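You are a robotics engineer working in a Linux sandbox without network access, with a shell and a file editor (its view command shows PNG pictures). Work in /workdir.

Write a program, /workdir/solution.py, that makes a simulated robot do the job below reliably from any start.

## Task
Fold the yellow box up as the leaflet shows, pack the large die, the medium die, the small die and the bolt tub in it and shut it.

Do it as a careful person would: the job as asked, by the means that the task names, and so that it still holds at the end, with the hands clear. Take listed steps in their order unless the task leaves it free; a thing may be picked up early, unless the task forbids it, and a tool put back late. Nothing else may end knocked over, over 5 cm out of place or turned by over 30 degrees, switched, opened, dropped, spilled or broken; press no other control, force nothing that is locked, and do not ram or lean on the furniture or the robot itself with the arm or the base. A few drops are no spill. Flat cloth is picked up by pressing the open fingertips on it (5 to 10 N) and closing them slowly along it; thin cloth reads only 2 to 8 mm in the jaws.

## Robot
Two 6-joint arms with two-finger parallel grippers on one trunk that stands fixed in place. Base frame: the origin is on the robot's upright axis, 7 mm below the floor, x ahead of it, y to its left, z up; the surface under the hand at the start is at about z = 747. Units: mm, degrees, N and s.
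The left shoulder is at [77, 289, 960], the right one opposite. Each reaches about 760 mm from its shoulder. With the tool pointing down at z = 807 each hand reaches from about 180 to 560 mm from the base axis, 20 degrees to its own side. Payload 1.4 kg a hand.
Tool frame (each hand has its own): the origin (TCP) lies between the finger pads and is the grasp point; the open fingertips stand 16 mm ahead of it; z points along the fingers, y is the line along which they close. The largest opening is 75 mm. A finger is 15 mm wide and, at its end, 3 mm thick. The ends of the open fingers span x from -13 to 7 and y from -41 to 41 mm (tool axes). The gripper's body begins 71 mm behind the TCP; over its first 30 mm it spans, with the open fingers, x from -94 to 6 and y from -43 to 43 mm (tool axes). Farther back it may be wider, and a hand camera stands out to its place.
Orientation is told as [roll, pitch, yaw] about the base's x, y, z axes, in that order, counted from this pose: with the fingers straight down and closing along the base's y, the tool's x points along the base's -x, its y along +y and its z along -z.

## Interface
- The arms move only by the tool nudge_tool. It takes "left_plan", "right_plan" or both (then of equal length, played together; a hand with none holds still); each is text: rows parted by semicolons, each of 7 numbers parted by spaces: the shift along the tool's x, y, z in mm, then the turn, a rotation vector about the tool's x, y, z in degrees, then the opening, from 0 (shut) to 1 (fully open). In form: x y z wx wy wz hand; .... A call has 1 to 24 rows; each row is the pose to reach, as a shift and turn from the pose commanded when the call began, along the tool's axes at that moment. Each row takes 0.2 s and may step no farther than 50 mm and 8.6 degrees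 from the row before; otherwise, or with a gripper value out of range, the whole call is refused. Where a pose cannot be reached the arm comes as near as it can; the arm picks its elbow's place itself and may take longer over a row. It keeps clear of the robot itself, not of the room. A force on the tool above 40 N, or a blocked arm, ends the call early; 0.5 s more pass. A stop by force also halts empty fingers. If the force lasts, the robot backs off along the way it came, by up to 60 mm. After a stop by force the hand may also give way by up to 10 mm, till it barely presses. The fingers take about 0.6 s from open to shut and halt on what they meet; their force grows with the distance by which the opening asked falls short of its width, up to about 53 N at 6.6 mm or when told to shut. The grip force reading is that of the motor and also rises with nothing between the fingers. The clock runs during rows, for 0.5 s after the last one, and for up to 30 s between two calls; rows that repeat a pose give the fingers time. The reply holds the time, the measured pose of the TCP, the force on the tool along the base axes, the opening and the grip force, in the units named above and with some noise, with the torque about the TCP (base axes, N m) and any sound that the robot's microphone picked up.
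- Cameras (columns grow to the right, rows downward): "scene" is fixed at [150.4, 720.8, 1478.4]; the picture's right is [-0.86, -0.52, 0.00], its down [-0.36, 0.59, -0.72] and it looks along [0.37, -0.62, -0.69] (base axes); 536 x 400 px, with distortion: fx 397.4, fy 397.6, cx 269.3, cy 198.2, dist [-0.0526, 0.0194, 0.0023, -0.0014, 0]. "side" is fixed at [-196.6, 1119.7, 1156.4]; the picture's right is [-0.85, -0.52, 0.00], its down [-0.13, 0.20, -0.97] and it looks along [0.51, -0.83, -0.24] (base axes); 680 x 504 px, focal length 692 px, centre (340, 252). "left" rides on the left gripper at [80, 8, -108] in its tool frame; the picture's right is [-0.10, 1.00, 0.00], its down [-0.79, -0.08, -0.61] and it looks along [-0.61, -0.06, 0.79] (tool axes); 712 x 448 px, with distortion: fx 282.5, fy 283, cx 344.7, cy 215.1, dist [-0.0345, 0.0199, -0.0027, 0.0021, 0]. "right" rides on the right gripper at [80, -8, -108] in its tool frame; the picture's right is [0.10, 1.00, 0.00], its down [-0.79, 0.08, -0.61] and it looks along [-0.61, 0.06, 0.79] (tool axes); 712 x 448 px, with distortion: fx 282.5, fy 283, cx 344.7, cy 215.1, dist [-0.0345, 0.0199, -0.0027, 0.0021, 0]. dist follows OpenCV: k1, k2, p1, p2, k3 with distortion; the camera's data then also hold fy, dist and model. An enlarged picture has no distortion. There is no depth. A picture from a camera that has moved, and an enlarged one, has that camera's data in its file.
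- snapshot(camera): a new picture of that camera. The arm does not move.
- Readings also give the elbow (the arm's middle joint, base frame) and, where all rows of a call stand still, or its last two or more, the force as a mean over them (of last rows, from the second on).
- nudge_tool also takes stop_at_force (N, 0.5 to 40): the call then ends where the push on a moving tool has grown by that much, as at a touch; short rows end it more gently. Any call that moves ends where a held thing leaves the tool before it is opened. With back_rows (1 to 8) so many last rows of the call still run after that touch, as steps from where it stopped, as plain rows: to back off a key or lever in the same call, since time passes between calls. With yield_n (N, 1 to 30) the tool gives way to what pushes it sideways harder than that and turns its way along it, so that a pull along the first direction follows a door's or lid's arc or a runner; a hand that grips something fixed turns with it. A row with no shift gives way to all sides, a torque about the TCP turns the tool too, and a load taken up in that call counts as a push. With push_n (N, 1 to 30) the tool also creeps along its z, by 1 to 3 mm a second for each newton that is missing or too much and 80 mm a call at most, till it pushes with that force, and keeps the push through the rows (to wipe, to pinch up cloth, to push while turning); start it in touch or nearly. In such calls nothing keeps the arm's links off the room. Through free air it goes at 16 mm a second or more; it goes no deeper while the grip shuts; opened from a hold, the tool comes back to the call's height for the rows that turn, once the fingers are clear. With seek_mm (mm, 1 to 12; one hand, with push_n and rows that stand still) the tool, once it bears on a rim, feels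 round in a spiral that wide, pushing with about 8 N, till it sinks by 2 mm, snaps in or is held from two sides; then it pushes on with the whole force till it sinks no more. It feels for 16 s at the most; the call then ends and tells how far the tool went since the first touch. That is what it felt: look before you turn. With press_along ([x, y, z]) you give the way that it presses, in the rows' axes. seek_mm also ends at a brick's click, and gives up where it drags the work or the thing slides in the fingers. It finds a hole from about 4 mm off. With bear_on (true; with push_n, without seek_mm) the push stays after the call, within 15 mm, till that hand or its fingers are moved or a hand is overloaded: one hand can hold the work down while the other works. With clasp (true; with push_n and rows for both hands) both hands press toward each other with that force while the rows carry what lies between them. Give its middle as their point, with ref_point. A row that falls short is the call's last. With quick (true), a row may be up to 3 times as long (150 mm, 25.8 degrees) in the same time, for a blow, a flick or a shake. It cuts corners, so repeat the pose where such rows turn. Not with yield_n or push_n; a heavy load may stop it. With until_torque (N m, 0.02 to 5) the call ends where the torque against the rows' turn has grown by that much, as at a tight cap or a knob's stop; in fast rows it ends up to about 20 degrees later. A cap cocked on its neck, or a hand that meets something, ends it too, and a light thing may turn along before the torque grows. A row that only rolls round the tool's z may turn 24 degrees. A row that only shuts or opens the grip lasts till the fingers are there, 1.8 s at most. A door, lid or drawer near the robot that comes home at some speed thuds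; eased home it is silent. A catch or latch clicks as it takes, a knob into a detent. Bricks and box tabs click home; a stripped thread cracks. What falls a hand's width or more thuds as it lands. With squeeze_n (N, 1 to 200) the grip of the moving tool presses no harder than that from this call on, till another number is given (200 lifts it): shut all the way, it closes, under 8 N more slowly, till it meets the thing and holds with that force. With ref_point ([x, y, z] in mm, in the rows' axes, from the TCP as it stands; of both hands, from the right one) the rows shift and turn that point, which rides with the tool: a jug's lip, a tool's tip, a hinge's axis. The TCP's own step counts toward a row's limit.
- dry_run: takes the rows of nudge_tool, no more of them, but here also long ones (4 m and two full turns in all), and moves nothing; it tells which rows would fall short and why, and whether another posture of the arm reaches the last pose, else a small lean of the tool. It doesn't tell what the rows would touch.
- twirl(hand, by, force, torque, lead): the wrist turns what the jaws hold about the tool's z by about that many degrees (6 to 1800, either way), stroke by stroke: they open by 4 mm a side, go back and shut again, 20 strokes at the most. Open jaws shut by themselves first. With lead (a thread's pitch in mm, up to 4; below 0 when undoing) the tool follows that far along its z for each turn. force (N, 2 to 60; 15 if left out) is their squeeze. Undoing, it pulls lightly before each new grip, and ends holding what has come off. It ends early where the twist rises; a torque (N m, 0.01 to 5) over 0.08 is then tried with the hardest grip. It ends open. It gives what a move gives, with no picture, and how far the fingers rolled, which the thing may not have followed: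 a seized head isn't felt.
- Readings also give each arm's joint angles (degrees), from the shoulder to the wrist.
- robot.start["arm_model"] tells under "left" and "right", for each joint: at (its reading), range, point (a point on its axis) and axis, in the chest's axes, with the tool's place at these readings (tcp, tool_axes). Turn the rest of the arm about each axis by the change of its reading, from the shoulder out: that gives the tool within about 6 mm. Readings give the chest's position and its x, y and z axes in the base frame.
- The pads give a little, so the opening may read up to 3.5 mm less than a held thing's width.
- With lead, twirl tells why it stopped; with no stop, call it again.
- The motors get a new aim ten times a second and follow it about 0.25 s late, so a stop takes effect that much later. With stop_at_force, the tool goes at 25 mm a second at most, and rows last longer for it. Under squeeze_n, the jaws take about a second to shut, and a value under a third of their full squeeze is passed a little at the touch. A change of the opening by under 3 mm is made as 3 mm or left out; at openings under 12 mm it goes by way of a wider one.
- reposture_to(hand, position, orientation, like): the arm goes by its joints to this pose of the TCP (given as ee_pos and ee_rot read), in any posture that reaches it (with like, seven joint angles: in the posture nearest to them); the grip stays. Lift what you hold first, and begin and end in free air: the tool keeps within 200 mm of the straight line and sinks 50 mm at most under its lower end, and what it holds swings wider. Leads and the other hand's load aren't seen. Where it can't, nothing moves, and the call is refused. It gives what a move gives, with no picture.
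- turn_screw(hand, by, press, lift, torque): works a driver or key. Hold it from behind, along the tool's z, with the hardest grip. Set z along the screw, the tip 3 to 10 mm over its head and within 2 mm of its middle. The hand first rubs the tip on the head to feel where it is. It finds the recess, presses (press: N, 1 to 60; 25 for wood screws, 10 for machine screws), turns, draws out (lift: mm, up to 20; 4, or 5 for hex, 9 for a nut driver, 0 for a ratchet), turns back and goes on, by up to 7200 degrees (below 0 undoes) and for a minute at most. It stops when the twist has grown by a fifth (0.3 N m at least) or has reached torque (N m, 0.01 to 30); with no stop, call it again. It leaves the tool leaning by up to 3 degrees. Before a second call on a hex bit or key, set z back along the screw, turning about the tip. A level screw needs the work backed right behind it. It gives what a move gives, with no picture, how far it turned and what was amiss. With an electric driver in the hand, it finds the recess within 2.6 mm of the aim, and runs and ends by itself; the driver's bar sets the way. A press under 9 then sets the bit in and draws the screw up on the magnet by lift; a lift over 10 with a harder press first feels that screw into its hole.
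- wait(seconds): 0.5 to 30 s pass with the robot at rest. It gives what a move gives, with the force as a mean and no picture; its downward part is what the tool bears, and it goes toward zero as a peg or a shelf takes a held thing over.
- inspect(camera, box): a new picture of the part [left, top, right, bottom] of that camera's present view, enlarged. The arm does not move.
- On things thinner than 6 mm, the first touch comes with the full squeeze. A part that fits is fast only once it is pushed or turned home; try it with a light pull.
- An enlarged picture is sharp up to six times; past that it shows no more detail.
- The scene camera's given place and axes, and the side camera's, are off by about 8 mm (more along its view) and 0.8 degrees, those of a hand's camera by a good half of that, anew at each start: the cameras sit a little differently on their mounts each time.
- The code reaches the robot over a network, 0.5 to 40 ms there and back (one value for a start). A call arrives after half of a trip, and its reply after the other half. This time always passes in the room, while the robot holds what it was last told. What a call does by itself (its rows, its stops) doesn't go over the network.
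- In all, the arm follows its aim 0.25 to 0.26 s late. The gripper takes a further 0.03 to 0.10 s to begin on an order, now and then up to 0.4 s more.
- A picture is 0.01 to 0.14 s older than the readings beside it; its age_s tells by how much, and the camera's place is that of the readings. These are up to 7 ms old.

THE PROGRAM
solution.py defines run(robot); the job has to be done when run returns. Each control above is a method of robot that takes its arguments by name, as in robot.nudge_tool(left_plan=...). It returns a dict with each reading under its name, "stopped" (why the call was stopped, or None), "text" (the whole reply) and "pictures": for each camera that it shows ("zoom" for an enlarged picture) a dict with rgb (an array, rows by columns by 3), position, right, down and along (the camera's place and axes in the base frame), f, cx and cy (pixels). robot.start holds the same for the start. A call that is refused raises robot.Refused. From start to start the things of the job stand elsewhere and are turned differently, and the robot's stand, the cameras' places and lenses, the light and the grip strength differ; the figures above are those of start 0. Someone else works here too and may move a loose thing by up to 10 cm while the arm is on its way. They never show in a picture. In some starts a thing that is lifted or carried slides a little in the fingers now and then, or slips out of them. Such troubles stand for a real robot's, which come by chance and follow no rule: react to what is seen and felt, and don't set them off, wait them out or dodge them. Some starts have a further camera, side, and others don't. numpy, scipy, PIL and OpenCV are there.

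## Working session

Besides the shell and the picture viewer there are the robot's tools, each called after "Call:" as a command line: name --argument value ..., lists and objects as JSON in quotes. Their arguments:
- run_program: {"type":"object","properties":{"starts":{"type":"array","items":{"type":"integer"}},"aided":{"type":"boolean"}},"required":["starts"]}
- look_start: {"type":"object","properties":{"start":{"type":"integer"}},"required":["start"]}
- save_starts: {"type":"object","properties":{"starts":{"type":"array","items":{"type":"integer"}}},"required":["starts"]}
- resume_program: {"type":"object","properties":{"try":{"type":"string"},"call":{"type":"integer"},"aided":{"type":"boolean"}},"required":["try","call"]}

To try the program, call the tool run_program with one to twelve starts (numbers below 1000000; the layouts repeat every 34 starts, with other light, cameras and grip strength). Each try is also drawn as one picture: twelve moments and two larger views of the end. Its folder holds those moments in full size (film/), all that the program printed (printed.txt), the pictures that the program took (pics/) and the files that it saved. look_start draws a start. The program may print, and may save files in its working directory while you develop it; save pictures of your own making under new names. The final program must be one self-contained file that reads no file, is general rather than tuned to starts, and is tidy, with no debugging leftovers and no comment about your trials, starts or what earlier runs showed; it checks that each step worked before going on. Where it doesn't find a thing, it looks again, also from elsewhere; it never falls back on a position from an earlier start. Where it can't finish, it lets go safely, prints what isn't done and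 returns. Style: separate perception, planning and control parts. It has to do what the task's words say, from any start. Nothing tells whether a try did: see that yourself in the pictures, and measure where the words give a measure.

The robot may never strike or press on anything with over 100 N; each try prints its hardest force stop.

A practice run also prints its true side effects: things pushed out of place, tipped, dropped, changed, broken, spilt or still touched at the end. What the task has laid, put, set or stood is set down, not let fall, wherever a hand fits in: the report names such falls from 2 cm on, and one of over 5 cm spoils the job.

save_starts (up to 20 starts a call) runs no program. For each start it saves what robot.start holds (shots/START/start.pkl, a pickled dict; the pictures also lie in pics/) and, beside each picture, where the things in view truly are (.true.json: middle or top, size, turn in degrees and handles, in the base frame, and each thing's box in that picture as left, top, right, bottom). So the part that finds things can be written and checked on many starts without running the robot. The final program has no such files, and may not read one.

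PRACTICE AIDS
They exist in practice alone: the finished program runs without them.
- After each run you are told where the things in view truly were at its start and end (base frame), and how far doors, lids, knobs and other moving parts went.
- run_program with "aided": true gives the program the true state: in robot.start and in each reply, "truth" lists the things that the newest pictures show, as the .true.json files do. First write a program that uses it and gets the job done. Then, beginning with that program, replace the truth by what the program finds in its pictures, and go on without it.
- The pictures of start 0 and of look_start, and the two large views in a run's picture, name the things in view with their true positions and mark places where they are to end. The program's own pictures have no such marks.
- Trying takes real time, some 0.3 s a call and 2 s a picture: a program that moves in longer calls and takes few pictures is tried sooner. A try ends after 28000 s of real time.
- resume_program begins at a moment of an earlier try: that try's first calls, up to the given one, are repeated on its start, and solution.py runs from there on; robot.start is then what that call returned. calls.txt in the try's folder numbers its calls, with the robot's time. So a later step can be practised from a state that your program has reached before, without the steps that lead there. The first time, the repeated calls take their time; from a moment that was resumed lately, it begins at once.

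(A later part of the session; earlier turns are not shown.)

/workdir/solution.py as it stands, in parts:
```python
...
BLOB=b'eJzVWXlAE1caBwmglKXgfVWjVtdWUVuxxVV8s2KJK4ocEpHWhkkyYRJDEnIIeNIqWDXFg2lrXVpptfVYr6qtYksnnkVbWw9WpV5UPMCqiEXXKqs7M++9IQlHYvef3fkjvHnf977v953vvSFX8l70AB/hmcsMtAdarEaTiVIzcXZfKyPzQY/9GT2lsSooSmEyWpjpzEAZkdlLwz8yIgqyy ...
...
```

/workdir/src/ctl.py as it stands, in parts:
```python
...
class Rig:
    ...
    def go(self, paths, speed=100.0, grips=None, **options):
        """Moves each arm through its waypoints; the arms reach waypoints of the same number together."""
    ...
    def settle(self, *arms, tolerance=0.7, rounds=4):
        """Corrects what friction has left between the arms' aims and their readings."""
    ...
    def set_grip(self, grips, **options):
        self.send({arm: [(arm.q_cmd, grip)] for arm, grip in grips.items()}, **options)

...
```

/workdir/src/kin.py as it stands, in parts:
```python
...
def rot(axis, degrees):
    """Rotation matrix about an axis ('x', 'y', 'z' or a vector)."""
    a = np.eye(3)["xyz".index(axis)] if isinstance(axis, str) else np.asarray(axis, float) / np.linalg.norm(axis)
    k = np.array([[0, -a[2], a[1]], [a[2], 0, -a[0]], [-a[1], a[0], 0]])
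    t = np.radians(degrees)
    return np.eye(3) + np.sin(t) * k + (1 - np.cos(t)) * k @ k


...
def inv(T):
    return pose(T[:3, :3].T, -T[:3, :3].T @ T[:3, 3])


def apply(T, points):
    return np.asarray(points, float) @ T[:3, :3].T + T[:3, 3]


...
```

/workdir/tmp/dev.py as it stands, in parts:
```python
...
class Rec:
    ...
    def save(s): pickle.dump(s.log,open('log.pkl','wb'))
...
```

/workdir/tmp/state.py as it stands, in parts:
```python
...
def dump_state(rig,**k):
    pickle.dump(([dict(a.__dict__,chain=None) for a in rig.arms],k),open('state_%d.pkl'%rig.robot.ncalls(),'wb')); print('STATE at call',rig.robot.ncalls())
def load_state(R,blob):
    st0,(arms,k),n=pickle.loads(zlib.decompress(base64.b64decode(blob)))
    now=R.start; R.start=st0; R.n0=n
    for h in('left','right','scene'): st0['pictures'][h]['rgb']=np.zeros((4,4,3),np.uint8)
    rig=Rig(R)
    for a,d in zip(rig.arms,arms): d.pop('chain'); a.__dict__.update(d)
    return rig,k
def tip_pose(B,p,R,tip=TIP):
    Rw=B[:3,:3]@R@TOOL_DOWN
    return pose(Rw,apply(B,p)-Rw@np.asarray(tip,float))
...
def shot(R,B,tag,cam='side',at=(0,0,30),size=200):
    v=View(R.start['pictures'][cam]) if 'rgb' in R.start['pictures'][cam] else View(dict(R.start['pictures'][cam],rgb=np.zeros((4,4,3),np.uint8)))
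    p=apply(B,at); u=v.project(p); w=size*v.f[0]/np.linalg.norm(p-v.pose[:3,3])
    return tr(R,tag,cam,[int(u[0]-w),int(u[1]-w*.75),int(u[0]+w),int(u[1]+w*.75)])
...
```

```bash
cd /workdir; cat src/percept.py; cat tmp/state.py tmp/build.py tmp/dev.py tmp/e3.py tmp/e4.py tmp/last.sh
```

```text
def yellow_mask(rgb):
    hsv = cv2.cvtColor(cv2.GaussianBlur(rgb, (3, 3), 0), cv2.COLOR_RGB2HSV)
    return (hsv[..., 0] >= 13) & (hsv[..., 0] <= 34) & (hsv[..., 1] > 135) & (hsv[..., 2] > 125)


def yellowness(rgb):
    a = rgb.astype(np.float32)
    return np.minimum(a[..., 0], 1.25 * a[..., 1]) - a[..., 2]


def level_pose(x, y, z, yaw):
    return pose(rot("z", yaw), (x, y, z))


def yaw_of(T):
    return np.degrees(np.arctan2(T[1, 0], T[0, 0]))


def nudged(x):
    """Pose of a small turn (degrees) and shift (mm)."""
    return pose(from_rotvec(np.radians(x[:3])), x[3:6])


def search_blank(view, z, yaws=np.arange(-180, 180, 3.0), cell=4.0):
    """Coarse pose of the flat blank on the level z, and the share of it that shows yellow."""
    xs, ys = np.arange(-100, 1100, cell), np.arange(-550, 850, cell)
    grid = np.stack([*np.meshgrid(xs, ys), np.full((len(ys), len(xs)), z)], -1)
    pixels = view.project(grid)
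    seen = sample(yellow_mask(view.rgb).astype(np.float32), pixels) * view.inside(pixels)
    seen = seen.astype(np.float32)
    radius = int(330 / cell)
    best = (-1e9, None)
    for yaw in yaws:
        shape = np.zeros((2 * radius + 1,) * 2, np.uint8)
        for panel in PANELS.values():
            corners = np.array(panel[3]) @ rot("z", yaw)[:2, :2].T / cell + radius
            cv2.fillPoly(shape, [np.round(corners * 16).astype(np.int32)], 1, shift=4)
        halo = cv2.dilate(shape, np.ones((9, 9), np.uint8))
        kernel = (2.0 * shape - halo).astype(np.float32) / shape.sum()
        score = cv2.filter2D(seen, -1, kernel, borderType=cv2.BORDER_CONSTANT)
        row, col = np.unravel_index(score.argmax(), score.shape)
        if score[row, col] > best[0]:
            best = (score[row, col], level_pose(xs[col], ys[row], z, yaw))
    return best[1], best[0]


def match_outline(view, image, camera, points, normals, reach):
    """For points on a rim, the nearest pixels where yellow ends, the rim's normal in the picture, and which were found."""
    u = view.project(points, camera)
    along = view.project(points + 0.5 * np.cross([0, 0, 1], normals), camera) - u
    across = np.c_[along[:, 1], -along[:, 0]] / (np.linalg.norm(along, axis=1)[:, None] + 1e-9)
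    across *= np.sign((across * (view.project(points + 0.5 * normals, camera) - u)).sum(1))[:, None]
    steps = np.arange(-reach - 2, reach + 2.01, 0.5)
    profile = sample(image, u[:, None] + across[:, None] * steps[None, :, None])
    drop = profile[:, :-4] - profile[:, 4:]
    k, rows = drop[:, 1:-1].argmax(1) + 1, np.arange(len(u))
    a, b, c = drop[rows, k - 1], drop[rows, k], drop[rows, k + 1]
    offset = steps[2:-2][k] + 0.5 * np.clip(0.5 * (a - c) / np.minimum(a - 2 * b + c, -1e-6), -1, 1)
    found = u + across * offset[:, None]
    strong = b > 0.18 * np.percentile(image, 97)
    return found, across, view.inside(found, 4) & strong & (k > 1) & (k < drop.shape[1] - 2)


def solve_robust(residual, x, scale, prior, rounds=4):
    """Gauss-Newton with Cauchy weights; prior is the weight that draws each unknown to zero."""
    x = np.array(x, float)
    for _ in range(rounds):
        r = residual(x)
        J = np.array([(residual(x + 0.02 * e) - r) / 0.02 for e in np.eye(len(x))]).T
        w = 1 / (1 + (r / scale) ** 2)
        H = (J.T * w) @ J + np.diag(prior ** 2)
        x -= np.linalg.solve(H, (J.T * w) @ r + prior ** 2 * x)
    return x, H


def fit_camera_to_blank(view, camera, reaches=(30, 20, 12, 6, 3, 2), hidden=None, use=None):
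    """Refines the camera's pose in the box frame on the flat blank's outline. Gives pose, inlier count, information."""
    image = yellowness(view.rgb)
    use = np.ones(len(EDGE_POINT), bool) if use is None else use
    points, normals = EDGE_POINT[use], EDGE_NORMAL[use]
    for reach in reaches:
        found, across, ok = match_outline(view, image, camera, points, normals, reach)
        if hidden is not None:
            ok &= sample(hidden, found) < 0.5
        if ok.sum() < 20:
            return camera, 0, np.zeros((6, 6))

        def residual(x):
            return ((view.project(points[ok], camera @ nudged(x)) - found[ok]) * across[ok]).sum(1)
        x, H = solve_robust(residual, np.zeros(6), reach / 6, np.array([2, 2, 2, 0.4, 0.4, 0.4]) * reach / 30)
        inliers = int((np.abs(residual(x)) < 0.6).sum())
        camera = camera @ nudged(x)
    return camera, inliers, H


def find_fingertips(view):
    """Pixels of the two open fingertips in a hand camera's enlarged picture, or None."""
    value = cv2.GaussianBlur(view.rgb.max(2).astype(np.float32), (0, 0), 0.8)
    low, high = np.percentile(value, [4, 80])
    if high < 1.8 * low + 15:
        return None
    _, labels = cv2.connectedComponents((value < 0.55 * low + 0.45 * high).astype(np.uint8))
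    tips = []
    for column in (0.1, 0.92):
        label = labels[-3, int(column * view.width)]
        if label == 0:
            return None
        rows, cols = np.nonzero(labels == label)
        top = rows <= rows.min() + 3
        tips.append((cols[top].mean(), rows.min() - 0.5))
    return np.array(tips)
import base64,zlib
def dump_state(rig,**k):
    pickle.dump(([dict(a.__dict__,chain=None) for a in rig.arms],k),open('state_%d.pkl'%rig.robot.ncalls(),'wb')); print('STATE at call',rig.robot.ncalls())
def load_state(R,blob):
    st0,(arms,k),n=pickle.loads(zlib.decompress(base64.b64decode(blob)))
    now=R.start; R.start=st0; R.n0=n
    for h in('left','right','scene'): st0['pictures'][h]['rgb']=np.zeros((4,4,3),np.uint8)
    rig=Rig(R)
    for a,d in zip(rig.arms,arms): d.pop('chain'); a.__dict__.update(d)
    return rig,k
def tip_pose(B,p,R,tip=TIP):
    Rw=B[:3,:3]@R@TOOL_DOWN
    return pose(Rw,apply(B,p)-Rw@np.asarray(tip,float))
def tr(R,tag='',cam='scene',zoom=None):
    r=R.snapshot(camera=cam) if zoom is None else R.inspect(camera=cam,box=zoom)
    T={t['name'].replace('yellow box ',''):t for t in r.get('truth',[])}
    b=T.get('yellow box',{})
    print(tag,'#%d'%R.ncalls(),b.get('centre'),b.get('yaw'),b.get('tilt'),{''.join(w[0] for w in n.split()):t['now'] for n,t in T.items() if 'now' in t and abs(t['now'])>0.5})
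    return T
def shot(R,B,tag,cam='side',at=(0,0,30),size=200):
    v=View(R.start['pictures'][cam]) if 'rgb' in R.start['pictures'][cam] else View(dict(R.start['pictures'][cam],rgb=np.zeros((4,4,3),np.uint8)))
    p=apply(B,at); u=v.project(p); w=size*v.f[0]/np.linalg.norm(p-v.pose[:3,3])
    return tr(R,tag,cam,[int(u[0]-w),int(u[1]-w*.75),int(u[0]+w),int(u[1]+w*.75)])
def where(rig,B,tag=''):
    print(tag,*['%s tip %s dev %s op %.0f'%(a.hand[0],apply(inv(B)@a.pose,TIP).round(1),(apply(inv(B)@a.pose,TIP)-apply(inv(B)@a.aim,TIP)).round(1),a.opening) for a in rig.arms])
"""build.py exp.py [run call]: concatenates src + dev + experiment, embedding a saved state."""
import sys,pickle,base64,zlib,glob,os
os.chdir('/workdir')
parts=open('src/ORDER').read().split()
s=''.join(open(f'src/{p}.py').read()+'\n\n' for p in parts)+open('tmp/dev.py').read()+open('tmp/state.py').read()
if len(sys.argv)>2:
    d=glob.glob(f'runs/{sys.argv[2]}_*')[0]; n=int(sys.argv[3]); seed=d.split('start')[-1].split('_')[0]
    st=[pickle.load(open(f,'rb'))[0][2] for f in sorted(glob.glob(f'runs/*_start{seed}/log.pkl')+glob.glob(f'runs/*_start{seed}_*/log.pkl'))]
    st=[x for x in st if x.get('t')==0][0]
    s+='BLOB=%r\n'%base64.b64encode(zlib.compress(pickle.dumps((st,pickle.load(open(f'{d}/state_{n}.pkl','rb')),n))))
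open('solution.py','w').write(s+open('tmp/'+sys.argv[1]).read())
compile(open('solution.py').read(),'s','exec')
import pickle
np.set_printoptions(precision=1,suppress=True,linewidth=200)
class Rec:
    def __init__(s,robot): s.r=robot; s.n0=0; s.start=robot.start; s.Refused=robot.Refused; s.log=[('start',{},s.strip(robot.start))]
    def strip(s,r):
        d={k:v for k,v in r.items() if k not in('pictures','text')}
        d['pictures']={c:{k:v for k,v in p.items() if k!='rgb'} for c,p in r.get('pictures',{}).items()}
        return d
    def __getattr__(s,n):
        f=getattr(s.r,n)
        def g(**k):
            s.log.append((n,k,{})); r=f(**k); s.log[-1]=(n,k,s.strip(r))
            for key in r:
                if key not in KNOWN and n not in('snapshot','inspect') and not key.startswith(('left_','right_')) and 'joints allow' not in key: print('  [%d]'%s.ncalls(),key,r[key])
            return r
        return g
    def ncalls(s): return s.n0+sum(1 for l in s.log if l[0] not in('note','start'))
    def note(s,**k): s.log.append(('note',k,None))
    def save(s): pickle.dump(s.log,open('log.pkl','wb'))
KNOWN={'stopped','text','t','chest position','chest axes','truth','pictures'}
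def run(robot):
    R=Rec(robot)
    try:
        rig=Rig(R); L,Rr=rig.arms
        v=View(robot.start['pictures']['scene']); B,sc=search_blank(v,741)
        B=B@pose(p=(0,0,-3))
        for a in rig.arms: rig.anchor(a)
        S=[]
        def sight(a):
            v=rig.look(a); cam,n,H=fit_camera_to_blank(v,inv(B)@v.pose); print(a.hand,n,np.array(gap(cam,inv(B)@v.pose)))
            if n>150: S.append((a,a.q.copy(),cam))
        for a,views in ((L,[(-40,0,90,0,10,0),(-60,30,70,-40,0,15),(20,20,80,-70,0,0),(30,-20,70,-70,-15,-15),(-60,-40,70,30,0,-15),(-50,0,130,0,-20,0)]),
                        (Rr,[(-40,-40,90,0,10,0),(-60,-30,70,40,0,15),(20,-60,80,70,0,0),(30,-60,70,70,-15,-15),(-60,-60,70,-10,0,15),(-50,-40,130,0,-20,0)])):
            home=a.aim
            for k,(x,y,z,yaw,p,r) in enumerate(views):
                try: rig.go({a:tip_pose(B,(x,y,z),rot('z',yaw)@rot('y',p)@rot('x',r))},160)
                except Unreachable as e: print(e); continue
                print('dev',a.q-a.q_aim,a.lead,np.array(gap(a.pose,a.aim)),end=' ')
                rig.settle(a); print(np.array(gap(a.pose,a.aim)),end=' ')
                if k==0: calibrate_mount(rig,a)
                sight(a)
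                B,res=calibrate_arms(S,B)
            rig.go({a:tip_pose(B,(-30,220 if a is L else -200,150),np.eye(3))},160)
        print(res*[1.5,1.5,1.5,.35,.35,.35]); print(B[:3,3],yaw_of(B),L.offset,Rr.offset,L.base[:3,3],Rr.base[:3,3])
        tr(R)
        dump_state(rig,B=B)
    finally: R.save()
def run(robot):
    R=Rec(robot)
    try:
        rig,k=load_state(R,BLOB); B=k['B']; L,Rr=rig.arms
        def P(x,z,roll,op): return tip_pose(B,(x,10,z),rot('y',roll)@rot('z',-90),(0,op/2,16))
        def wh(tag): 
            T=inv(B)@L.pose; print(tag,'in',apply(T,(0,L.opening/2,16)),'out',apply(T,(0,-L.opening/2,16)),L.opening,rig.reply['left_finger_force'],end=' '); shot(R,B,'',at=(-110,0,20),size=60)
        rig.go({L:P(-65,70,-2,72)},160,grips={L:72/75})
        rig.go({L:P(-65,12,-2,72)},80); rig.settle(L)
        rig.go({L:P(-65,-14,-2,72)},40); wh('down')
        rig.set_grip({L:67/75}); wh('66')
        rig.set_grip({L:62/75}); wh('60')
        dump_state(rig,B=B)
        x=-70
        rig.go({L:P(x,-14,4,62)},20,grips={L:59/75}); wh('4')
        rig.go({L:P(x-2,-14,12,59)},20); wh('12')
        rig.go({L:P(x-2,-14,20,56)},20,grips={L:56/75}); wh('20')
        rig.go({L:P(x-2,-14,28,56)},20); wh('28')
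        dump_state(rig,B=B)
        rig.set_grip({L:1}); wh('open')
    finally: R.save()
#!/bin/bash
# montage of the zoom pictures of the newest run: last.sh cols width [sed range]
cd /workdir/runs/$(ls /workdir/runs | sort -n | tail -1)
python3 /workdir/tmp/mont.py $1 $2 $(ls pics/*zoom.png | sed -n "${3:-1,\$}p")
```

```bash
cd /workdir; ls start0 start0/pics runs/011_start10 runs/011_start10/pics; cat runs/011_start10/printed.txt; cat shots/10/pics/000_scene.true.json | head -c 6000
```

```text
runs/011_start10:
calls.txt
film
film.png
log.pkl
pics
printed.txt
solution.py
state_78.pkl
state_86.pkl

runs/011_start10/pics:
080_scene.json
080_scene.png
089_zoom.json
089_zoom.png
092_zoom.json
092_zoom.png
094_zoom.json
094_zoom.png
096_zoom.json
096_zoom.png
098_zoom.json
098_zoom.png
101_zoom.json
101_zoom.png
103_zoom.json
103_zoom.png
105_zoom.json
105_zoom.png

start0:
pics

start0/pics:
000_left.json
000_left.png
000_right.json
000_right.png
000_scene.json
000_scene.png
000_side.json
000_side.png
down in [-63.9   8.2   5.6] out [-135.6    7.3    2.9] 71.8 0.0  #74 [433.0, 79.0, 733.0] 8.0 0 {}
66 in [-68.8   8.3   4.8] out [-135.8    7.4    3. ] 67.0 0.1  #76 [433.0, 79.0, 733.0] 8.0 0 {}
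60 in [-73.2   8.9   4.1] out [-135.     7.8    3. ] 61.8 0.0  #78 [433.0, 79.0, 733.0] 8.0 0 {}
STATE at call 78
4 in [-76.1   8.5   3.4] out [-134.4    8.6    7.9] 58.5 0.0  #80 [433.0, 79.0, 733.0] 8.0 0 {}
12 in [-76.1   8.6   3.4] out [-133.2    8.6   16.2] 58.5 0.0  #82 [433.0, 79.0, 733.0] 8.0 0 {}
20 in [-77.2   8.7   4.5] out [-128.7    8.4   24. ] 55.1 0.0  #84 [433.0, 79.0, 733.0] 8.0 0 {}
28 in [-77.4   9.2   5.1] out [-125.5    8.7   32. ] 55.1 0.0  #86 [433.0, 79.0, 733.0] 8.0 0 {}
STATE at call 86
open in [-76.9   9.    6.6] out [-140.8    7.8   45.2] 74.7 0.2  #88 [433.0, 79.0, 733.0] 8.0 0 {}
{"time_s": 0.0, "things": [{"name": "yellow box", "centre": [433.0, 79.0, 733.0], "size": [173.0, 143.0, 3.0], "yaw": 8.0, "tilt": 0, "foot_top_z": [731.0, 734.0], "box": [234, 216, 313, 257]}, {"name": "large die", "centre": [606.0, -165.0, 748.0], "size": [46.0, 46.0, 33.0], "yaw": -45.0, "tilt": 0, "foot_top_z": [731.0, 764.0], "box": [242, 167, 258, 183]}, {"name": "yellow box inside", "top": [433.0, 81.0, 734.0], "size": [146.0, 106.0], "yaw": 8.0}, {"name": "medium die", "centre": [403.0, -212.0, 746.0], "size": [39.0, 39.0, 30.0], "yaw": 47.0, "tilt": 0, "foot_top_z": [731.0, 761.0], "box": [312, 173, 326, 187]}, {"name": "small die", "centre": [490.0, -215.0, 745.0], "size": [34.0, 34.0, 28.0], "yaw": 85.0, "tilt": 0, "foot_top_z": [731.0, 759.0], "box": [286, 168, 297, 182]}, {"name": "bolt tub", "centre": [366.0, -135.0, 747.0], "size": [40.0, 40.0, 31.0], "yaw": 47.0, "tilt": 0, "foot_top_z": [731.0, 762.0], "box": [317, 187, 332, 203]}, {"name": "yellow box left side", "centre": [324.0, 64.0, 733.0], "moves": "turns", "axis": [-0.14, 0.99, 0.0], "pivot": [348.0, 68.0, 733.0], "now": 0.0, "shut_open": [90.0, 0.0], "box": [304, 225, 332, 260]}, {"name": "yellow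 box left front ear", "centre": [337.0, -32.0, 733.0], "handles": [[350.0, -53.0, 733.0]], "moves": "turns", "axis": [-0.99, -0.14, 0.0], "pivot": [332.0, -3.0, 733.0], "now": -0.0, "shut_open": [90.0, 0.0], "box": [314, 212, 332, 226]}, {"name": "yellow box left back ear", "centre": [311.0, 159.0, 733.0], "handles": [[318.0, 180.0, 733.0]], "moves": "turns", "axis": [0.99, 0.14, 0.0], "pivot": [314.0, 132.0, 733.0], "now": 0.0, "shut_open": [90.0, 0.0], "box": [301, 256, 323, 273]}, {"name": "yellow box front wall", "centre": [446.0, -15.0, 733.0], "moves": "turns", "axis": [-0.99, -0.14, 0.0], "pivot": [443.0, 9.0, 733.0], "now": -0.0, "shut_open": [90.0, 0.0], "box": [249, 206, 317, 224]}, {"name": "yellow box wall top", "centre": [450.0, -43.0, 733.0], "moves": "turns", "axis": [-0.99, -0.14, 0.0], "pivot": [450.0, -39.0, 733.0], "now": -0.0, "shut_open": [90.0, 0.0], "box": [255, 205, 315, 214]}, {"name": "yellow box back wall", "centre": [420.0, 174.0, 733.0], "moves": "turns", "axis": [0.99, 0.14, 0.0], "pivot": [424.0, 150.0, 733.0], "now": -0.0, "shut_open": [90.0, 0.0], "box": [228, 246, 303, 270]}, {"name": "yellow box inner wall", "centre": [454.0, -69.0, 733.0], "handles": [[456.0, -85.0, 733.0]], "moves": "turns", "axis": [-0.99, -0.14, 0.0], "pivot": [451.0, -46.0, 733.0], "now": 0.0, "shut_open": [90.0, 0.0], "box": [256, 197, 317, 212]}, {"name": "yellow box left lid wing", "centre": [309.0, 253.0, 733.0], "handles": [[293.0, 263.0, 733.0]], "moves": "turns", "axis": [-0.14, 0.99, 0.0], "pivot": [327.0, 253.0, 733.0], "now": 0.0, "shut_open": [90.0, 0.0], "box": [288, 271, 312, 307]}, {"name": "yellow box lid", "centre": [408.0, 264.0, 733.0], "moves": "turns", "axis": [0.99, 0.14, 0.0], "pivot": [417.0, 198.0, 733.0], "now": -0.0, "shut_open": [90.0, 0.0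], "box": [211, 259, 298, 310]}, {"name": "yellow box right side", "centre": [543.0, 94.0, 733.0], "moves": "turns", "axis": [0.14, -0.99, 0.0], "pivot": [519.0, 91.0, 733.0], "now": 0.0, "shut_open": [90.0, 0.0], "box": [215, 214, 249, 246]}]}
```

View /workdir/start0/pics/000_scene.png

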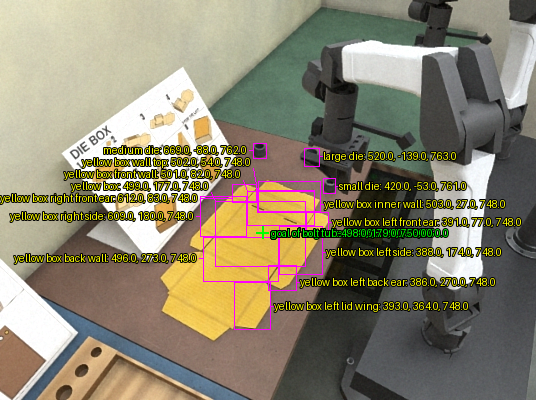

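View /workdir/shots/10/pics/000_side.png

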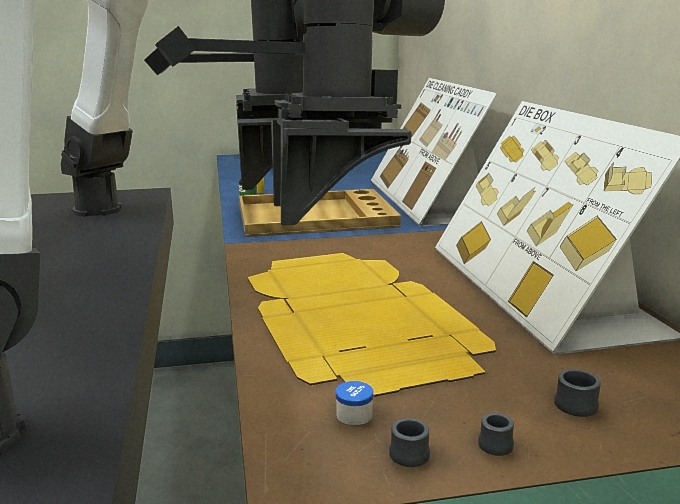

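```bash
cd /workdir; cat > tmp/e4.py <<'E'
def run(robot):
    R=Rec(robot)
    try:
        rig,k=load_state(R,BLOB); B=k['B']; L,Rr=rig.arms
        def P(x,z,roll,op): return tip_pose(B,(x,10,z),rot('y',roll)@rot('z',-90),(0,op/2,16))
        def wh(tag,pic=False): 
            T=inv(B)@L.pose; print(tag,'in',apply(T,(0,L.opening/2,16)),'out',apply(T,(0,-L.opening/2,16)),L.opening,rig.reply['left_finger_force'],rig.reply['left_wrist_force'],end=' ')
            if pic: shot(R,B,'',at=(-110,0,20),size=60)
            else: print()
        rig.go({L:P(-68,70,-2.5,72)},160,grips={L:72/75})
        rig.go({L:P(-68,12,-2.5,72)},80); rig.settle(L); wh('above')
        rig.go({L:P(-68,-25,-2.5,72)},40); wh('down',1)
        for op in (68,64,60,56):
            rig.set_grip({L:op/75}); wh(op)
        wh('',1)
        dump_state(rig,B=B)
        T=inv(B)@L.pose; x=apply(T,(0,L.opening/2,16))[0]
        for roll in (0,3,8,16,24):
            rig.go({L:P(x,-25,roll,L.opening)},20,grips={L:(L.opening-3.5)/75}); wh('roll %d'%roll,1)
        dump_state(rig,B=B)
        rig.set_grip({L:1}); wh('open',1)
    finally: R.save()
E
python3 tmp/build.py e4.py 007 66
```

```text
(no output)
```

Call:
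resume_program --try "007_start10" --call 66 --aided true

```text
start 10: the program ran to its end; ended at 92 s after 25 calls; force stops 0; side effects: die box is still touched; picture: runs/012_start10/film.png
truly, at the start (base frame, mm): yellow box middle [433.0, 79.0, 733.0], turned 8.0 degrees; large die middle [606.0, -165.0, 748.0], turned -45.0 degrees; yellow box inside top [433.0, 81.0, 734.0], turned 8.0 degrees; medium die middle [403.0, -212.0, 746.0], turned 47.0 degrees; small die middle [490.0, -215.0, 745.0], turned 85.0 degrees; bolt tub middle [366.0, -135.0, 747.0], turned 47.0 degrees; yellow box left side middle [324.0, 64.0, 733.0], turned to 0.0 degrees (shut 90.0, open 0.0); yellow box left front ear middle [337.0, -32.0, 733.0], turned to -0.0 degrees (shut 90.0, open 0.0); yellow box left back ear middle [311.0, 159.0, 733.0], turned to 0.0 degrees (shut 90.0, open 0.0); yellow box front wall middle [446.0, -15.0, 733.0], turned to -0.0 degrees (shut 90.0, open 0.0); yellow box wall top middle [450.0, -43.0, 733.0], turned to -0.0 degrees (shut 90.0, open 0.0); yellow box back wall middle [420.0, 174.0, 733.0], turned to -0.0 degrees (shut 90.0, open 0.0); yellow box inner wall middle [454.0, -69.0, 733.0], turned to 0.0 degrees (shut 90.0, open 0.0); yellow box left lid wing middle [309.0, 253.0, 733.0], turned to 0.0 degrees (shut 90.0, open 0.0); yellow box lid middle [408.0, 264.0, 733.0], turned to -0.0 degrees (shut 90.0, open 0.0); yellow box right side middle [543.0, 94.0, 733.0], turned to 0.0 degrees (shut 90.0, open 0.0)
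truly, at the end (base frame, mm): yellow box middle [437.0, 80.0, 733.0], turned 8.0 degrees; large die middle [606.0, -165.0, 748.0], turned -45.0 degrees; yellow box inside top [437.0, 82.0, 734.0], turned 8.0 degrees; medium die middle [403.0, -212.0, 746.0], turned 47.0 degrees; small die middle [490.0, -215.0, 745.0], turned 85.0 degrees; bolt tub middle [366.0, -135.0, 747.0], turned 47.0 degrees; yellow box left side middle [327.0, 64.0, 733.0], turned to 0.0 degrees (shut 90.0, open 0.0); yellow box left back ear middle [314.0, 159.0, 733.0], turned to 0.1 degrees (shut 90.0, open 0.0); yellow box left front ear middle [341.0, -32.0, 733.0], turned to 0.3 degrees (shut 90.0, open 0.0); yellow box back wall middle [423.0, 175.0, 733.0], turned to 0.0 degrees (shut 90.0, open 0.0); yellow box front wall middle [451.0, -15.0, 733.0], turned to 0.1 degrees (shut 90.0, open 0.0); yellow box inner wall middle [458.0, -68.0, 733.0], turned to -0.0 degrees (shut 90.0, open 0.0); yellow box wall top middle [454.0, -42.0, 733.0], turned to -0.0 degrees (shut 90.0, open 0.0); yellow box left lid wing middle [311.0, 253.0, 733.0], turned to 0.0 degrees (shut 90.0, open 0.0); yellow box lid middle [410.0, 264.0, 733.0], turned to -0.0 degrees (shut 90.0, open 0.0); yellow box right side middle [546.0, 96.0, 733.0], turned to 0.0 degrees (shut 90.0, open 0.0)
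truly, parts that move: yellow box left side turns from 90 (shut) to 0 (open) degrees: 0 at the start, 0 to 11.1 on the way, 0 at the end; yellow box left front ear turns from 90 (shut) to 0 (open) degrees: -0 at the start, -0 to 0.4 on the way, 0.3 at the end; yellow box left back ear turns from 90 (shut) to 0 (open) degrees: 0 at the start, 0 to 0.1 on the way, 0.1 at the end; yellow box front wall turns from 90 (shut) to 0 (open) degrees: -0 at the start, -0 to 0.2 on the way, 0.1 at the end; yellow box wall top turns from 90 (shut) to 0 (open) degrees: -0 at the start, -0 to -0 on the way, -0 at the end; yellow box back wall turns from 90 (shut) to 0 (open) degrees: -0 at the start, -0 to -0 on the way, 0 at the end; yellow box inner wall turns from 90 (shut) to 0 (open) degrees: 0 at the start, 0 to 0 on the way, -0 at the end; yellow box left lid wing turns from 90 (shut) to 0 (open) degrees: 0 at the start, 0 to 0 on the way, 0 at the end
above in [-67.    8.2  11.8] out [-139.1    8.1    8.3] 72.2 0.1 [1.0, 0.7, -1.9] 
down in [-66.9   6.3   3.4] out [-138.7    5.7    0. ] 71.8 0.0 [-0.9, 3.5, 23.4]  #74 [433.0, 79.0, 733.0] 8.0 0 {}
68 in [-71.1   6.4   2.7] out [-138.8    5.8    0.1] 67.7 0.1 [-2.1, 3.4, 23.1] 
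64 in [-73.4   6.8   2.4] out [-137.8    6.2    0.1] 64.4 2.2 [-2.4, 1.2, 22.3] 
60 in [-75.8   6.5   2.4] out [-136.4    6.     0.1] 60.7 3.0 [-2.5, 2.1, 23.2] 
56 in [-78.    6.7   2.5] out [-134.5    6.1    0.2] 56.6 5.5 [-2.9, 1.1, 22.0] 
 in [-78.    6.7   2.5] out [-134.5    6.1    0.2] 56.6 5.5 [-2.9, 1.1, 22.0]  #79 [435.0, 80.0, 733.0] 8.0 0 {}
STATE at call 79
roll 0 in [-78.9   7.4   2.6] out [-133.3    7.     1.4] 54.4 10.5 [-7.4, 0.4, 17.6]  #81 [435.0, 80.0, 733.0] 8.0 0 {'ls': 1.1}
roll 3 in [-80.6   7.1   2.6] out [-132.7    6.8    4.7] 52.2 9.6 [-6.4, 0.3, 16.3]  #83 [436.0, 80.0, 733.0] 8.0 0 {'ls': 5.2}
roll 8 in [-82.5   7.    2.7] out [-131.7    6.8    9.6] 49.6 6.9 [-6.1, 0.3, 15.8]  #85 [436.0, 80.0, 733.0] 8.0 0 {'ls': 11.1}
roll 16 in [-84.3   6.6   3.6] out [-128.5    6.3   17.2] 46.2 0.1 [-5.2, 1.6, 13.7]  #87 [437.0, 80.0, 733.0] 8.0 0 {}
roll 24 in [-84.9   6.9   4.1] out [-123.4    6.5   22.2] 42.5 0.0 [-4.3, 1.5, 11.6]  #89 [437.0, 80.0, 733.0] 8.0 0 {}
STATE at call 89
open in [-84.2   7.8   6. ] out [-150.     6.5   41.5] 74.7 0.1 [0.6, -0.3, 5.5]  #91 [437.0, 80.0, 733.0] 8.0 0 {}
```

```bash
cd /workdir; cat > tmp/e4.py <<'E'
def run(robot):
    R=Rec(robot)
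    try:
        rig,k=load_state(R,BLOB); B=k['B']; L,Rr=rig.arms
        def P(x,z,roll,op): return tip_pose(B,(x,10,z),rot('y',roll)@rot('z',-90),(0,op/2,16))
        def wh(tag,pic=False): 
            T=inv(B)@L.pose; print(tag,'in',apply(T,(0,L.opening/2,16)),'out',apply(T,(0,-L.opening/2,16)),L.opening,rig.reply['left_finger_force'],rig.reply['left_wrist_force'],end=' ')
            if pic: shot(R,B,'',at=(-110,0,20),size=80)
            else: print()
        rig.go({L:P(-63,70,-1.5,74)},160,grips={L:74/75})
        rig.go({L:P(-63,12,-1.5,74)},80); rig.settle(L); wh('above')
        rig.go({L:P(-63,-15,-1.5,74)},40); wh('down',1)
        R.nudge_tool(left_plan='0 0 0 0 0 0 0.6;0 0 0 0 0 0 0.6;0 0 0 0 0 0 0.6',squeeze_n=6); L.grip=0.6
        rig.set_grip({L:0.6}); wh('sq',1)
        dump_state(rig,B=B)
        T=inv(B)@L.pose; x=apply(T,(0,L.opening/2,16))[0]
        for roll in (2,8,16,24,32):
            rig.go({L:P(x,-15,roll,L.opening)},20,grips={L:0.5}); wh('roll %d'%roll,1)
        dump_state(rig,B=B)
        rig.set_grip({L:1}); wh('open',1)
    finally: R.save()
E
python3 tmp/build.py e4.py 007 66
```

```text
(no output)
```

Call:
resume_program --try "007_start10" --call 66 --aided true

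```text
start 10: the program ran to its end; ended at 93 s after 23 calls; force stops 0; side effects: die box is still touched; picture: runs/013_start10/film.png
truly, at the start (base frame, mm): yellow box middle [433.0, 79.0, 733.0], turned 8.0 degrees; large die middle [606.0, -165.0, 748.0], turned -45.0 degrees; yellow box inside top [433.0, 81.0, 734.0], turned 8.0 degrees; medium die middle [403.0, -212.0, 746.0], turned 47.0 degrees; small die middle [490.0, -215.0, 745.0], turned 85.0 degrees; bolt tub middle [366.0, -135.0, 747.0], turned 47.0 degrees; yellow box left side middle [324.0, 64.0, 733.0], turned to 0.0 degrees (shut 90.0, open 0.0); yellow box left front ear middle [337.0, -32.0, 733.0], turned to -0.0 degrees (shut 90.0, open 0.0); yellow box left back ear middle [311.0, 159.0, 733.0], turned to 0.0 degrees (shut 90.0, open 0.0); yellow box front wall middle [446.0, -15.0, 733.0], turned to -0.0 degrees (shut 90.0, open 0.0); yellow box wall top middle [450.0, -43.0, 733.0], turned to -0.0 degrees (shut 90.0, open 0.0); yellow box back wall middle [420.0, 174.0, 733.0], turned to -0.0 degrees (shut 90.0, open 0.0); yellow box inner wall middle [454.0, -69.0, 733.0], turned to 0.0 degrees (shut 90.0, open 0.0); yellow box left lid wing middle [309.0, 253.0, 733.0], turned to 0.0 degrees (shut 90.0, open 0.0); yellow box lid middle [408.0, 264.0, 733.0], turned to -0.0 degrees (shut 90.0, open 0.0); yellow box right side middle [543.0, 94.0, 733.0], turned to 0.0 degrees (shut 90.0, open 0.0)
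truly, at the end (base frame, mm): yellow box middle [434.0, 80.0, 733.0], turned 8.0 degrees; large die middle [606.0, -165.0, 748.0], turned -45.0 degrees; yellow box inside top [433.0, 81.0, 734.0], turned 8.0 degrees; medium die middle [403.0, -212.0, 746.0], turned 47.0 degrees; small die middle [490.0, -215.0, 745.0], turned 85.0 degrees; bolt tub middle [366.0, -135.0, 747.0], turned 47.0 degrees; yellow box left side middle [324.0, 65.0, 733.0], turned to 0.0 degrees (shut 90.0, open 0.0); yellow box left back ear middle [311.0, 159.0, 733.0], turned to 0.1 degrees (shut 90.0, open 0.0); yellow box left front ear middle [338.0, -32.0, 733.0], turned to 0.1 degrees (shut 90.0, open 0.0); yellow box back wall middle [421.0, 175.0, 733.0], turned to 0.0 degrees (shut 90.0, open 0.0); yellow box front wall middle [447.0, -15.0, 733.0], turned to 0.0 degrees (shut 90.0, open 0.0); yellow box wall top middle [451.0, -42.0, 733.0], turned to -0.0 degrees (shut 90.0, open 0.0); yellow box inner wall middle [454.0, -69.0, 733.0], turned to -0.0 degrees (shut 90.0, open 0.0); yellow box left lid wing middle [309.0, 253.0, 733.0], turned to 0.0 degrees (shut 90.0, open 0.0); yellow box lid middle [408.0, 264.0, 733.0], turned to -0.0 degrees (shut 90.0, open 0.0); yellow box right side middle [543.0, 95.0, 733.0], turned to -0.0 degrees (shut 90.0, open 0.0)
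truly, parts that move: yellow box left side turns from 90 (shut) to 0 (open) degrees: 0 at the start, 0 to 0 on the way, 0 at the end; yellow box left front ear turns from 90 (shut) to 0 (open) degrees: -0 at the start, -0 to 0.1 on the way, 0.1 at the end; yellow box left back ear turns from 90 (shut) to 0 (open) degrees: 0 at the start, 0 to 0.1 on the way, 0.1 at the end; yellow box front wall turns from 90 (shut) to 0 (open) degrees: -0 at the start, -0 to -0 on the way, 0 at the end; yellow box wall top turns from 90 (shut) to 0 (open) degrees: -0 at the start, -0 to -0 on the way, -0 at the end; yellow box back wall turns from 90 (shut) to 0 (open) degrees: -0 at the start, -0 to -0 on the way, 0 at the end; yellow box inner wall turns from 90 (shut) to 0 (open) degrees: 0 at the start, 0 to 0 on the way, -0 at the end; yellow box left lid wing turns from 90 (shut) to 0 (open) degrees: 0 at the start, 0 to 0 on the way, 0 at the end
above in [-62.5  10.   11.3] out [-137.6    9.7    9.1] 75.1 0.1 [-0.1, 1.7, -1.4] 
down in [-60.8   6.9   6.4] out [-135.4    6.5    3.5] 74.7 0.1 [-1.6, 1.6, 18.2]  #74 [433.0, 79.0, 733.0] 8.0 0 {}
sq in [-86.7   8.9   3.2] out [-133.3    8.     3.3] 46.6 4.3 [-4.3, 0.4, 17.7]  #77 [434.0, 80.0, 733.0] 8.0 0 {}
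STATE at call 77
roll 2 in [-88.4   7.8   3.4] out [-127.3    7.3    4. ] 38.9 0.1 [-4.0, 2.6, 11.8]  #79 [434.0, 80.0, 733.0] 8.0 0 {}
roll 8 in [-88.    8.1   3.5] out [-126.1    8.     9. ] 38.5 0.0 [-4.2, 1.8, 11.8]  #81 [434.0, 80.0, 733.0] 8.0 0 {}
roll 16 in [-88.3   8.2   4.2] out [-125.3    8.1   15. ] 38.5 0.1 [-5.0, 2.3, 10.4]  #83 [434.0, 80.0, 733.0] 8.0 0 {}
roll 24 in [-88.7   8.7   4.8] out [-123.7    8.3   20.9] 38.5 0.1 [-4.0, 3.0, 8.7]  #85 [434.0, 80.0, 733.0] 8.0 0 {}
roll 32 in [-88.8   8.7   5.4] out [-121.2    8.4   26.2] 38.5 0.1 [-4.1, 2.3, 8.4]  #87 [434.0, 80.0, 733.0] 8.0 0 {}
STATE at call 87
open in [-87.5   9.2   6.6] out [-147.8    7.3   50.2] 74.4 0.1 [0.0, -2.5, 4.9]  #89 [434.0, 80.0, 733.0] 8.0 0 {}
```

```bash
cd /workdir; cat > tmp/e4.py <<'E'
def run(robot):
    R=Rec(robot)
    try:
        rig,k=load_state(R,BLOB); B=k['B']; L,Rr=rig.arms
        def P(x,z,roll,op): return tip_pose(B,(x,10,z),rot('y',roll)@rot('z',-90),(0,op/2,16))
        def wh(tag,pic=False): 
            T=inv(B)@L.pose; print(tag,'in',apply(T,(0,L.opening/2,16)),'out',apply(T,(0,-L.opening/2,16)),L.opening,rig.reply['left_finger_force'],rig.reply['left_wrist_force'],end=' ')
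            if pic: shot(R,B,'',at=(-110,0,20),size=80)
            else: print()
        rig.go({L:P(-66,70,-2,75)},160,grips={L:1})
        rig.go({L:P(-66,12,-2,75)},80); rig.settle(L); wh('above')
        rig.go({L:P(-66,-20,-2,75)},40); wh('down')
        rig.set_grip({L:0.8},squeeze_n=5); wh('sq',1)
        dump_state(rig,B=B)
        T=inv(B)@L.pose; x=apply(T,(0,L.opening/2,16))[0]
        for roll in (2,8,16,24,32,40):
            rig.go({L:P(x+4,-25,roll,L.opening)},20,grips={L:0.5}); wh('roll %d'%roll,1)
        dump_state(rig,B=B)
        rig.set_grip({L:1}); wh('open',1)
    finally: R.save()
E
python3 tmp/build.py e4.py 007 66
```

```text
(no output)
```

Call:
resume_program --try "007_start10" --call 66 --aided true

```text
start 10: the program crashed; ended at 93 s after 19 calls; force stops 0; side effects: die box is still touched; picture: runs/014_start10/film.png
truly, at the start (base frame, mm): yellow box middle [433.0, 79.0, 733.0], turned 8.0 degrees; large die middle [606.0, -165.0, 748.0], turned -45.0 degrees; yellow box inside top [433.0, 81.0, 734.0], turned 8.0 degrees; medium die middle [403.0, -212.0, 746.0], turned 47.0 degrees; small die middle [490.0, -215.0, 745.0], turned 85.0 degrees; bolt tub middle [366.0, -135.0, 747.0], turned 47.0 degrees; yellow box left side middle [324.0, 64.0, 733.0], turned to 0.0 degrees (shut 90.0, open 0.0); yellow box left front ear middle [337.0, -32.0, 733.0], turned to -0.0 degrees (shut 90.0, open 0.0); yellow box left back ear middle [311.0, 159.0, 733.0], turned to 0.0 degrees (shut 90.0, open 0.0); yellow box front wall middle [446.0, -15.0, 733.0], turned to -0.0 degrees (shut 90.0, open 0.0); yellow box wall top middle [450.0, -43.0, 733.0], turned to -0.0 degrees (shut 90.0, open 0.0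); yellow box back wall middle [420.0, 174.0, 733.0], turned to -0.0 degrees (shut 90.0, open 0.0); yellow box inner wall middle [454.0, -69.0, 733.0], turned to 0.0 degrees (shut 90.0, open 0.0); yellow box left lid wing middle [309.0, 253.0, 733.0], turned to 0.0 degrees (shut 90.0, open 0.0); yellow box lid middle [408.0, 264.0, 733.0], turned to -0.0 degrees (shut 90.0, open 0.0); yellow box right side middle [543.0, 94.0, 733.0], turned to 0.0 degrees (shut 90.0, open 0.0)
truly, at the end (base frame, mm): yellow box middle [434.0, 79.0, 733.0], turned 8.0 degrees; large die middle [606.0, -165.0, 748.0], turned -45.0 degrees; yellow box inside top [434.0, 81.0, 734.0], turned 8.0 degrees; medium die middle [403.0, -212.0, 746.0], turned 47.0 degrees; small die middle [490.0, -215.0, 745.0], turned 85.0 degrees; bolt tub middle [366.0, -135.0, 747.0], turned 47.0 degrees; yellow box left side middle [324.0, 64.0, 733.0], turned to 0.0 degrees (shut 90.0, open 0.0); yellow box left back ear middle [311.0, 159.0, 733.0], turned to 0.0 degrees (shut 90.0, open 0.0); yellow box left front ear middle [338.0, -32.0, 733.0], turned to 0.0 degrees (shut 90.0, open 0.0); yellow box back wall middle [421.0, 174.0, 733.0], turned to 0.0 degrees (shut 90.0, open 0.0); yellow box front wall middle [447.0, -16.0, 733.0], turned to 0.0 degrees (shut 90.0, open 0.0); yellow box wall top middle [451.0, -43.0, 733.0], turned to 0.0 degrees (shut 90.0, open 0.0); yellow box inner wall middle [454.0, -69.0, 733.0], turned to 0.0 degrees (shut 90.0, open 0.0); yellow box left lid wing middle [309.0, 253.0, 733.0], turned to 0.0 degrees (shut 90.0, open 0.0); yellow box right side middle [543.0, 94.0, 733.0], turned to 0.0 degrees (shut 90.0, open 0.0); yellow box lid middle [408.0, 264.0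, 733.0], turned to -0.1 degrees (shut 90.0, open 0.0)
truly, parts that move: yellow box left side turns from 90 (shut) to 0 (open) degrees: 0 at the start, 0 to 12.3 on the way, 0 at the end; yellow box left front ear turns from 90 (shut) to 0 (open) degrees: -0 at the start, -0 to -0 on the way, 0 at the end; yellow box left back ear turns from 90 (shut) to 0 (open) degrees: 0 at the start, 0 to 0 on the way, 0 at the end; yellow box front wall turns from 90 (shut) to 0 (open) degrees: -0 at the start, -0 to -0 on the way, 0 at the end; yellow box wall top turns from 90 (shut) to 0 (open) degrees: -0 at the start, -0 to -0 on the way, 0 at the end; yellow box back wall turns from 90 (shut) to 0 (open) degrees: -0 at the start, -0 to 0.1 on the way, 0 at the end; yellow box inner wall turns from 90 (shut) to 0 (open) degrees: 0 at the start, 0 to 0 on the way, 0 at the end; yellow box left lid wing turns from 90 (shut) to 0 (open) degrees: 0 at the start, 0 to 0 on the way, 0 at the end
above in [-68.3  12.   10.5] out [-143.3   11.9    8.2] 75.1 0.1 [3.1, -1.6, -1.4] 
down in [-68.5  11.2   2.7] out [-143.1   10.7    0.5] 74.7 0.1 [-4.3, 3.5, 21.1] 
sq in [-71.4  11.    2.7] out [-140.2   10.6    0.6] 68.8 4.0 [-4.4, 3.0, 19.6]  #75 [433.0, 79.0, 733.0] 8.0 0 {}
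STATE at call 75
roll 2 in [-71.3  12.4   2.5] out [-134.6   12.     3.9] 63.3 7.1 [-7.4, 0.9, 16.9]  #77 [434.0, 79.0, 733.0] 8.0 0 {'ls': 3.4}
roll 8 in [-71.3  12.4   2.9] out [-133.6   12.    11.3] 62.9 4.0 [-6.2, 0.8, 15.4]  #79 [434.0, 79.0, 733.0] 8.0 0 {'ls': 12.3}
roll 16 in [-73.8  11.6   3.4] out [-110.9   11.3   13.8] 38.5 0.1 [-2.2, 1.4, 12.0]  #81 [434.0, 79.0, 733.0] 8.0 0 {}
roll 24 in [-73.1  11.8   4. ] out [-107.8   11.1   20.7] 38.5 0.1 [-4.8, 2.2, 12.1]  #83 [434.0, 79.0, 733.0] 8.0 0 {}
roll 32 in [-73.5  12.    4.6] out [-105.4   11.2   26.2] 38.5 0.1 [-4.5, 3.4, 10.3]  #85 [434.0, 79.0, 733.0] 8.0 0 {}
Traceback (most recent call last):
  File "solution.py", line 603, in run
    rig.go({L:P(x+4,-25,roll,L.opening)},20,grips={L:0.5}); wh('roll %d'%roll,1)
    ~~~~~~^^^^^^^^^^^^^^^^^^^^^^^^^^^^^^^^^^^^^^^^^^^^^^^^
  File "solution.py", line 450, in go
    raise Unreachable(f"{arm.hand} hand misses {goal[:3, 3].round()} by {miss:.0f} at {q.round()}")
<run_path>.Unreachable: left hand misses [352.  75. 727.] by 8 at [ 32.  79.  44.  86.  67. -55.]
```

```bash
cd /workdir; tmp/last.sh 2 600 1,4; cat tmp/mont.py | head -20
```

```text
import sys
from PIL import Image, ImageDraw
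import os
def mont(files,out,cols=2,w=None):
    ims=[Image.open(f).convert('RGB') for f in files]
    if w: ims=[i.resize((w,int(i.height*w/i.width)),Image.LANCZOS) for i in ims]
    W=max(i.width for i in ims); H=max(i.height for i in ims)
    rows=(len(ims)+cols-1)//cols
    M=Image.new('RGB',(W*cols,H*rows))
    for k,i in enumerate(ims):
        ImageDraw.Draw(i).text((3,3),os.path.basename(files[k]),fill=(255,0,255))
        M.paste(i,((k%cols)*W,(k//cols)*H))
    M.save(out)
if __name__=='__main__':
    mont(sys.argv[3:],'/workdir/tmp/m.png',int(sys.argv[1]),int(sys.argv[2]) or None)
```

View /workdir/tmp/m.png

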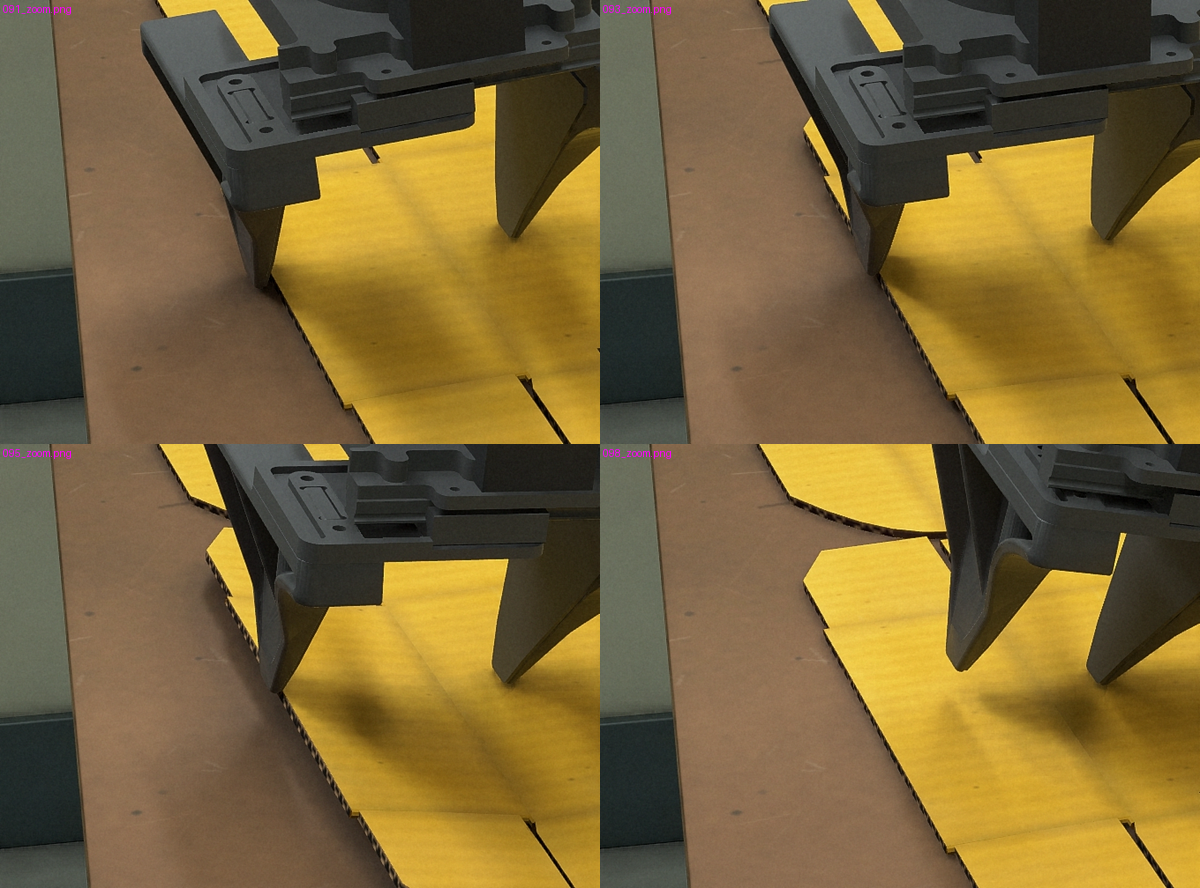

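```bash
cd /workdir; cat > tmp/e5.py <<'E'
def run(robot):
    R=Rec(robot)
    try:
        rig,k=load_state(R,BLOB); B=k['B']; L,Rr=rig.arms
        tip=(0,37.5,16)
        def P(x,z,tilt=8): return {L:tip_pose(B,(x,0,z),rot('y',tilt)@rot('z',-90),tip),Rr:tip_pose(B,(-x,0,z),rot('y',-tilt)@rot('z',90),tip)}
        def wh(tag,pic=False): 
            print(tag,*[(apply(inv(B)@a.pose,tip).round(1).tolist(),rig.reply[a.hand+'_wrist_force']) for a in rig.arms],end=' ')
            if pic: shot(R,B,'',at=(0,0,20),size=170)
            else: print()
        rig.go(P(143,80),160,grips={L:1,Rr:1})
        rig.go(P(143,10),80); rig.settle(L,Rr); wh('above')
        rig.go(P(143,-3),40); wh('down')
        rig.go(P(130,-3),40); wh('in')
        rig.go(P(115,-3),40); wh('in',1)
        dump_state(rig,B=B)
        for phi in (10,25,45):
            rig.go(P(86.5+48*np.cos(np.radians(phi))-20,48*np.sin(np.radians(phi))),40); wh('phi %d'%phi,1)
        rig.go(P(105,30),40); wh('105',1)
        rig.go(P(90,30),40); wh('90',1)
        dump_state(rig,B=B)
        rig.go(P(130,20),40); wh('out',1)
    finally: R.save()
E
python3 tmp/build.py e5.py 007 66
```

```text
(no output)
```

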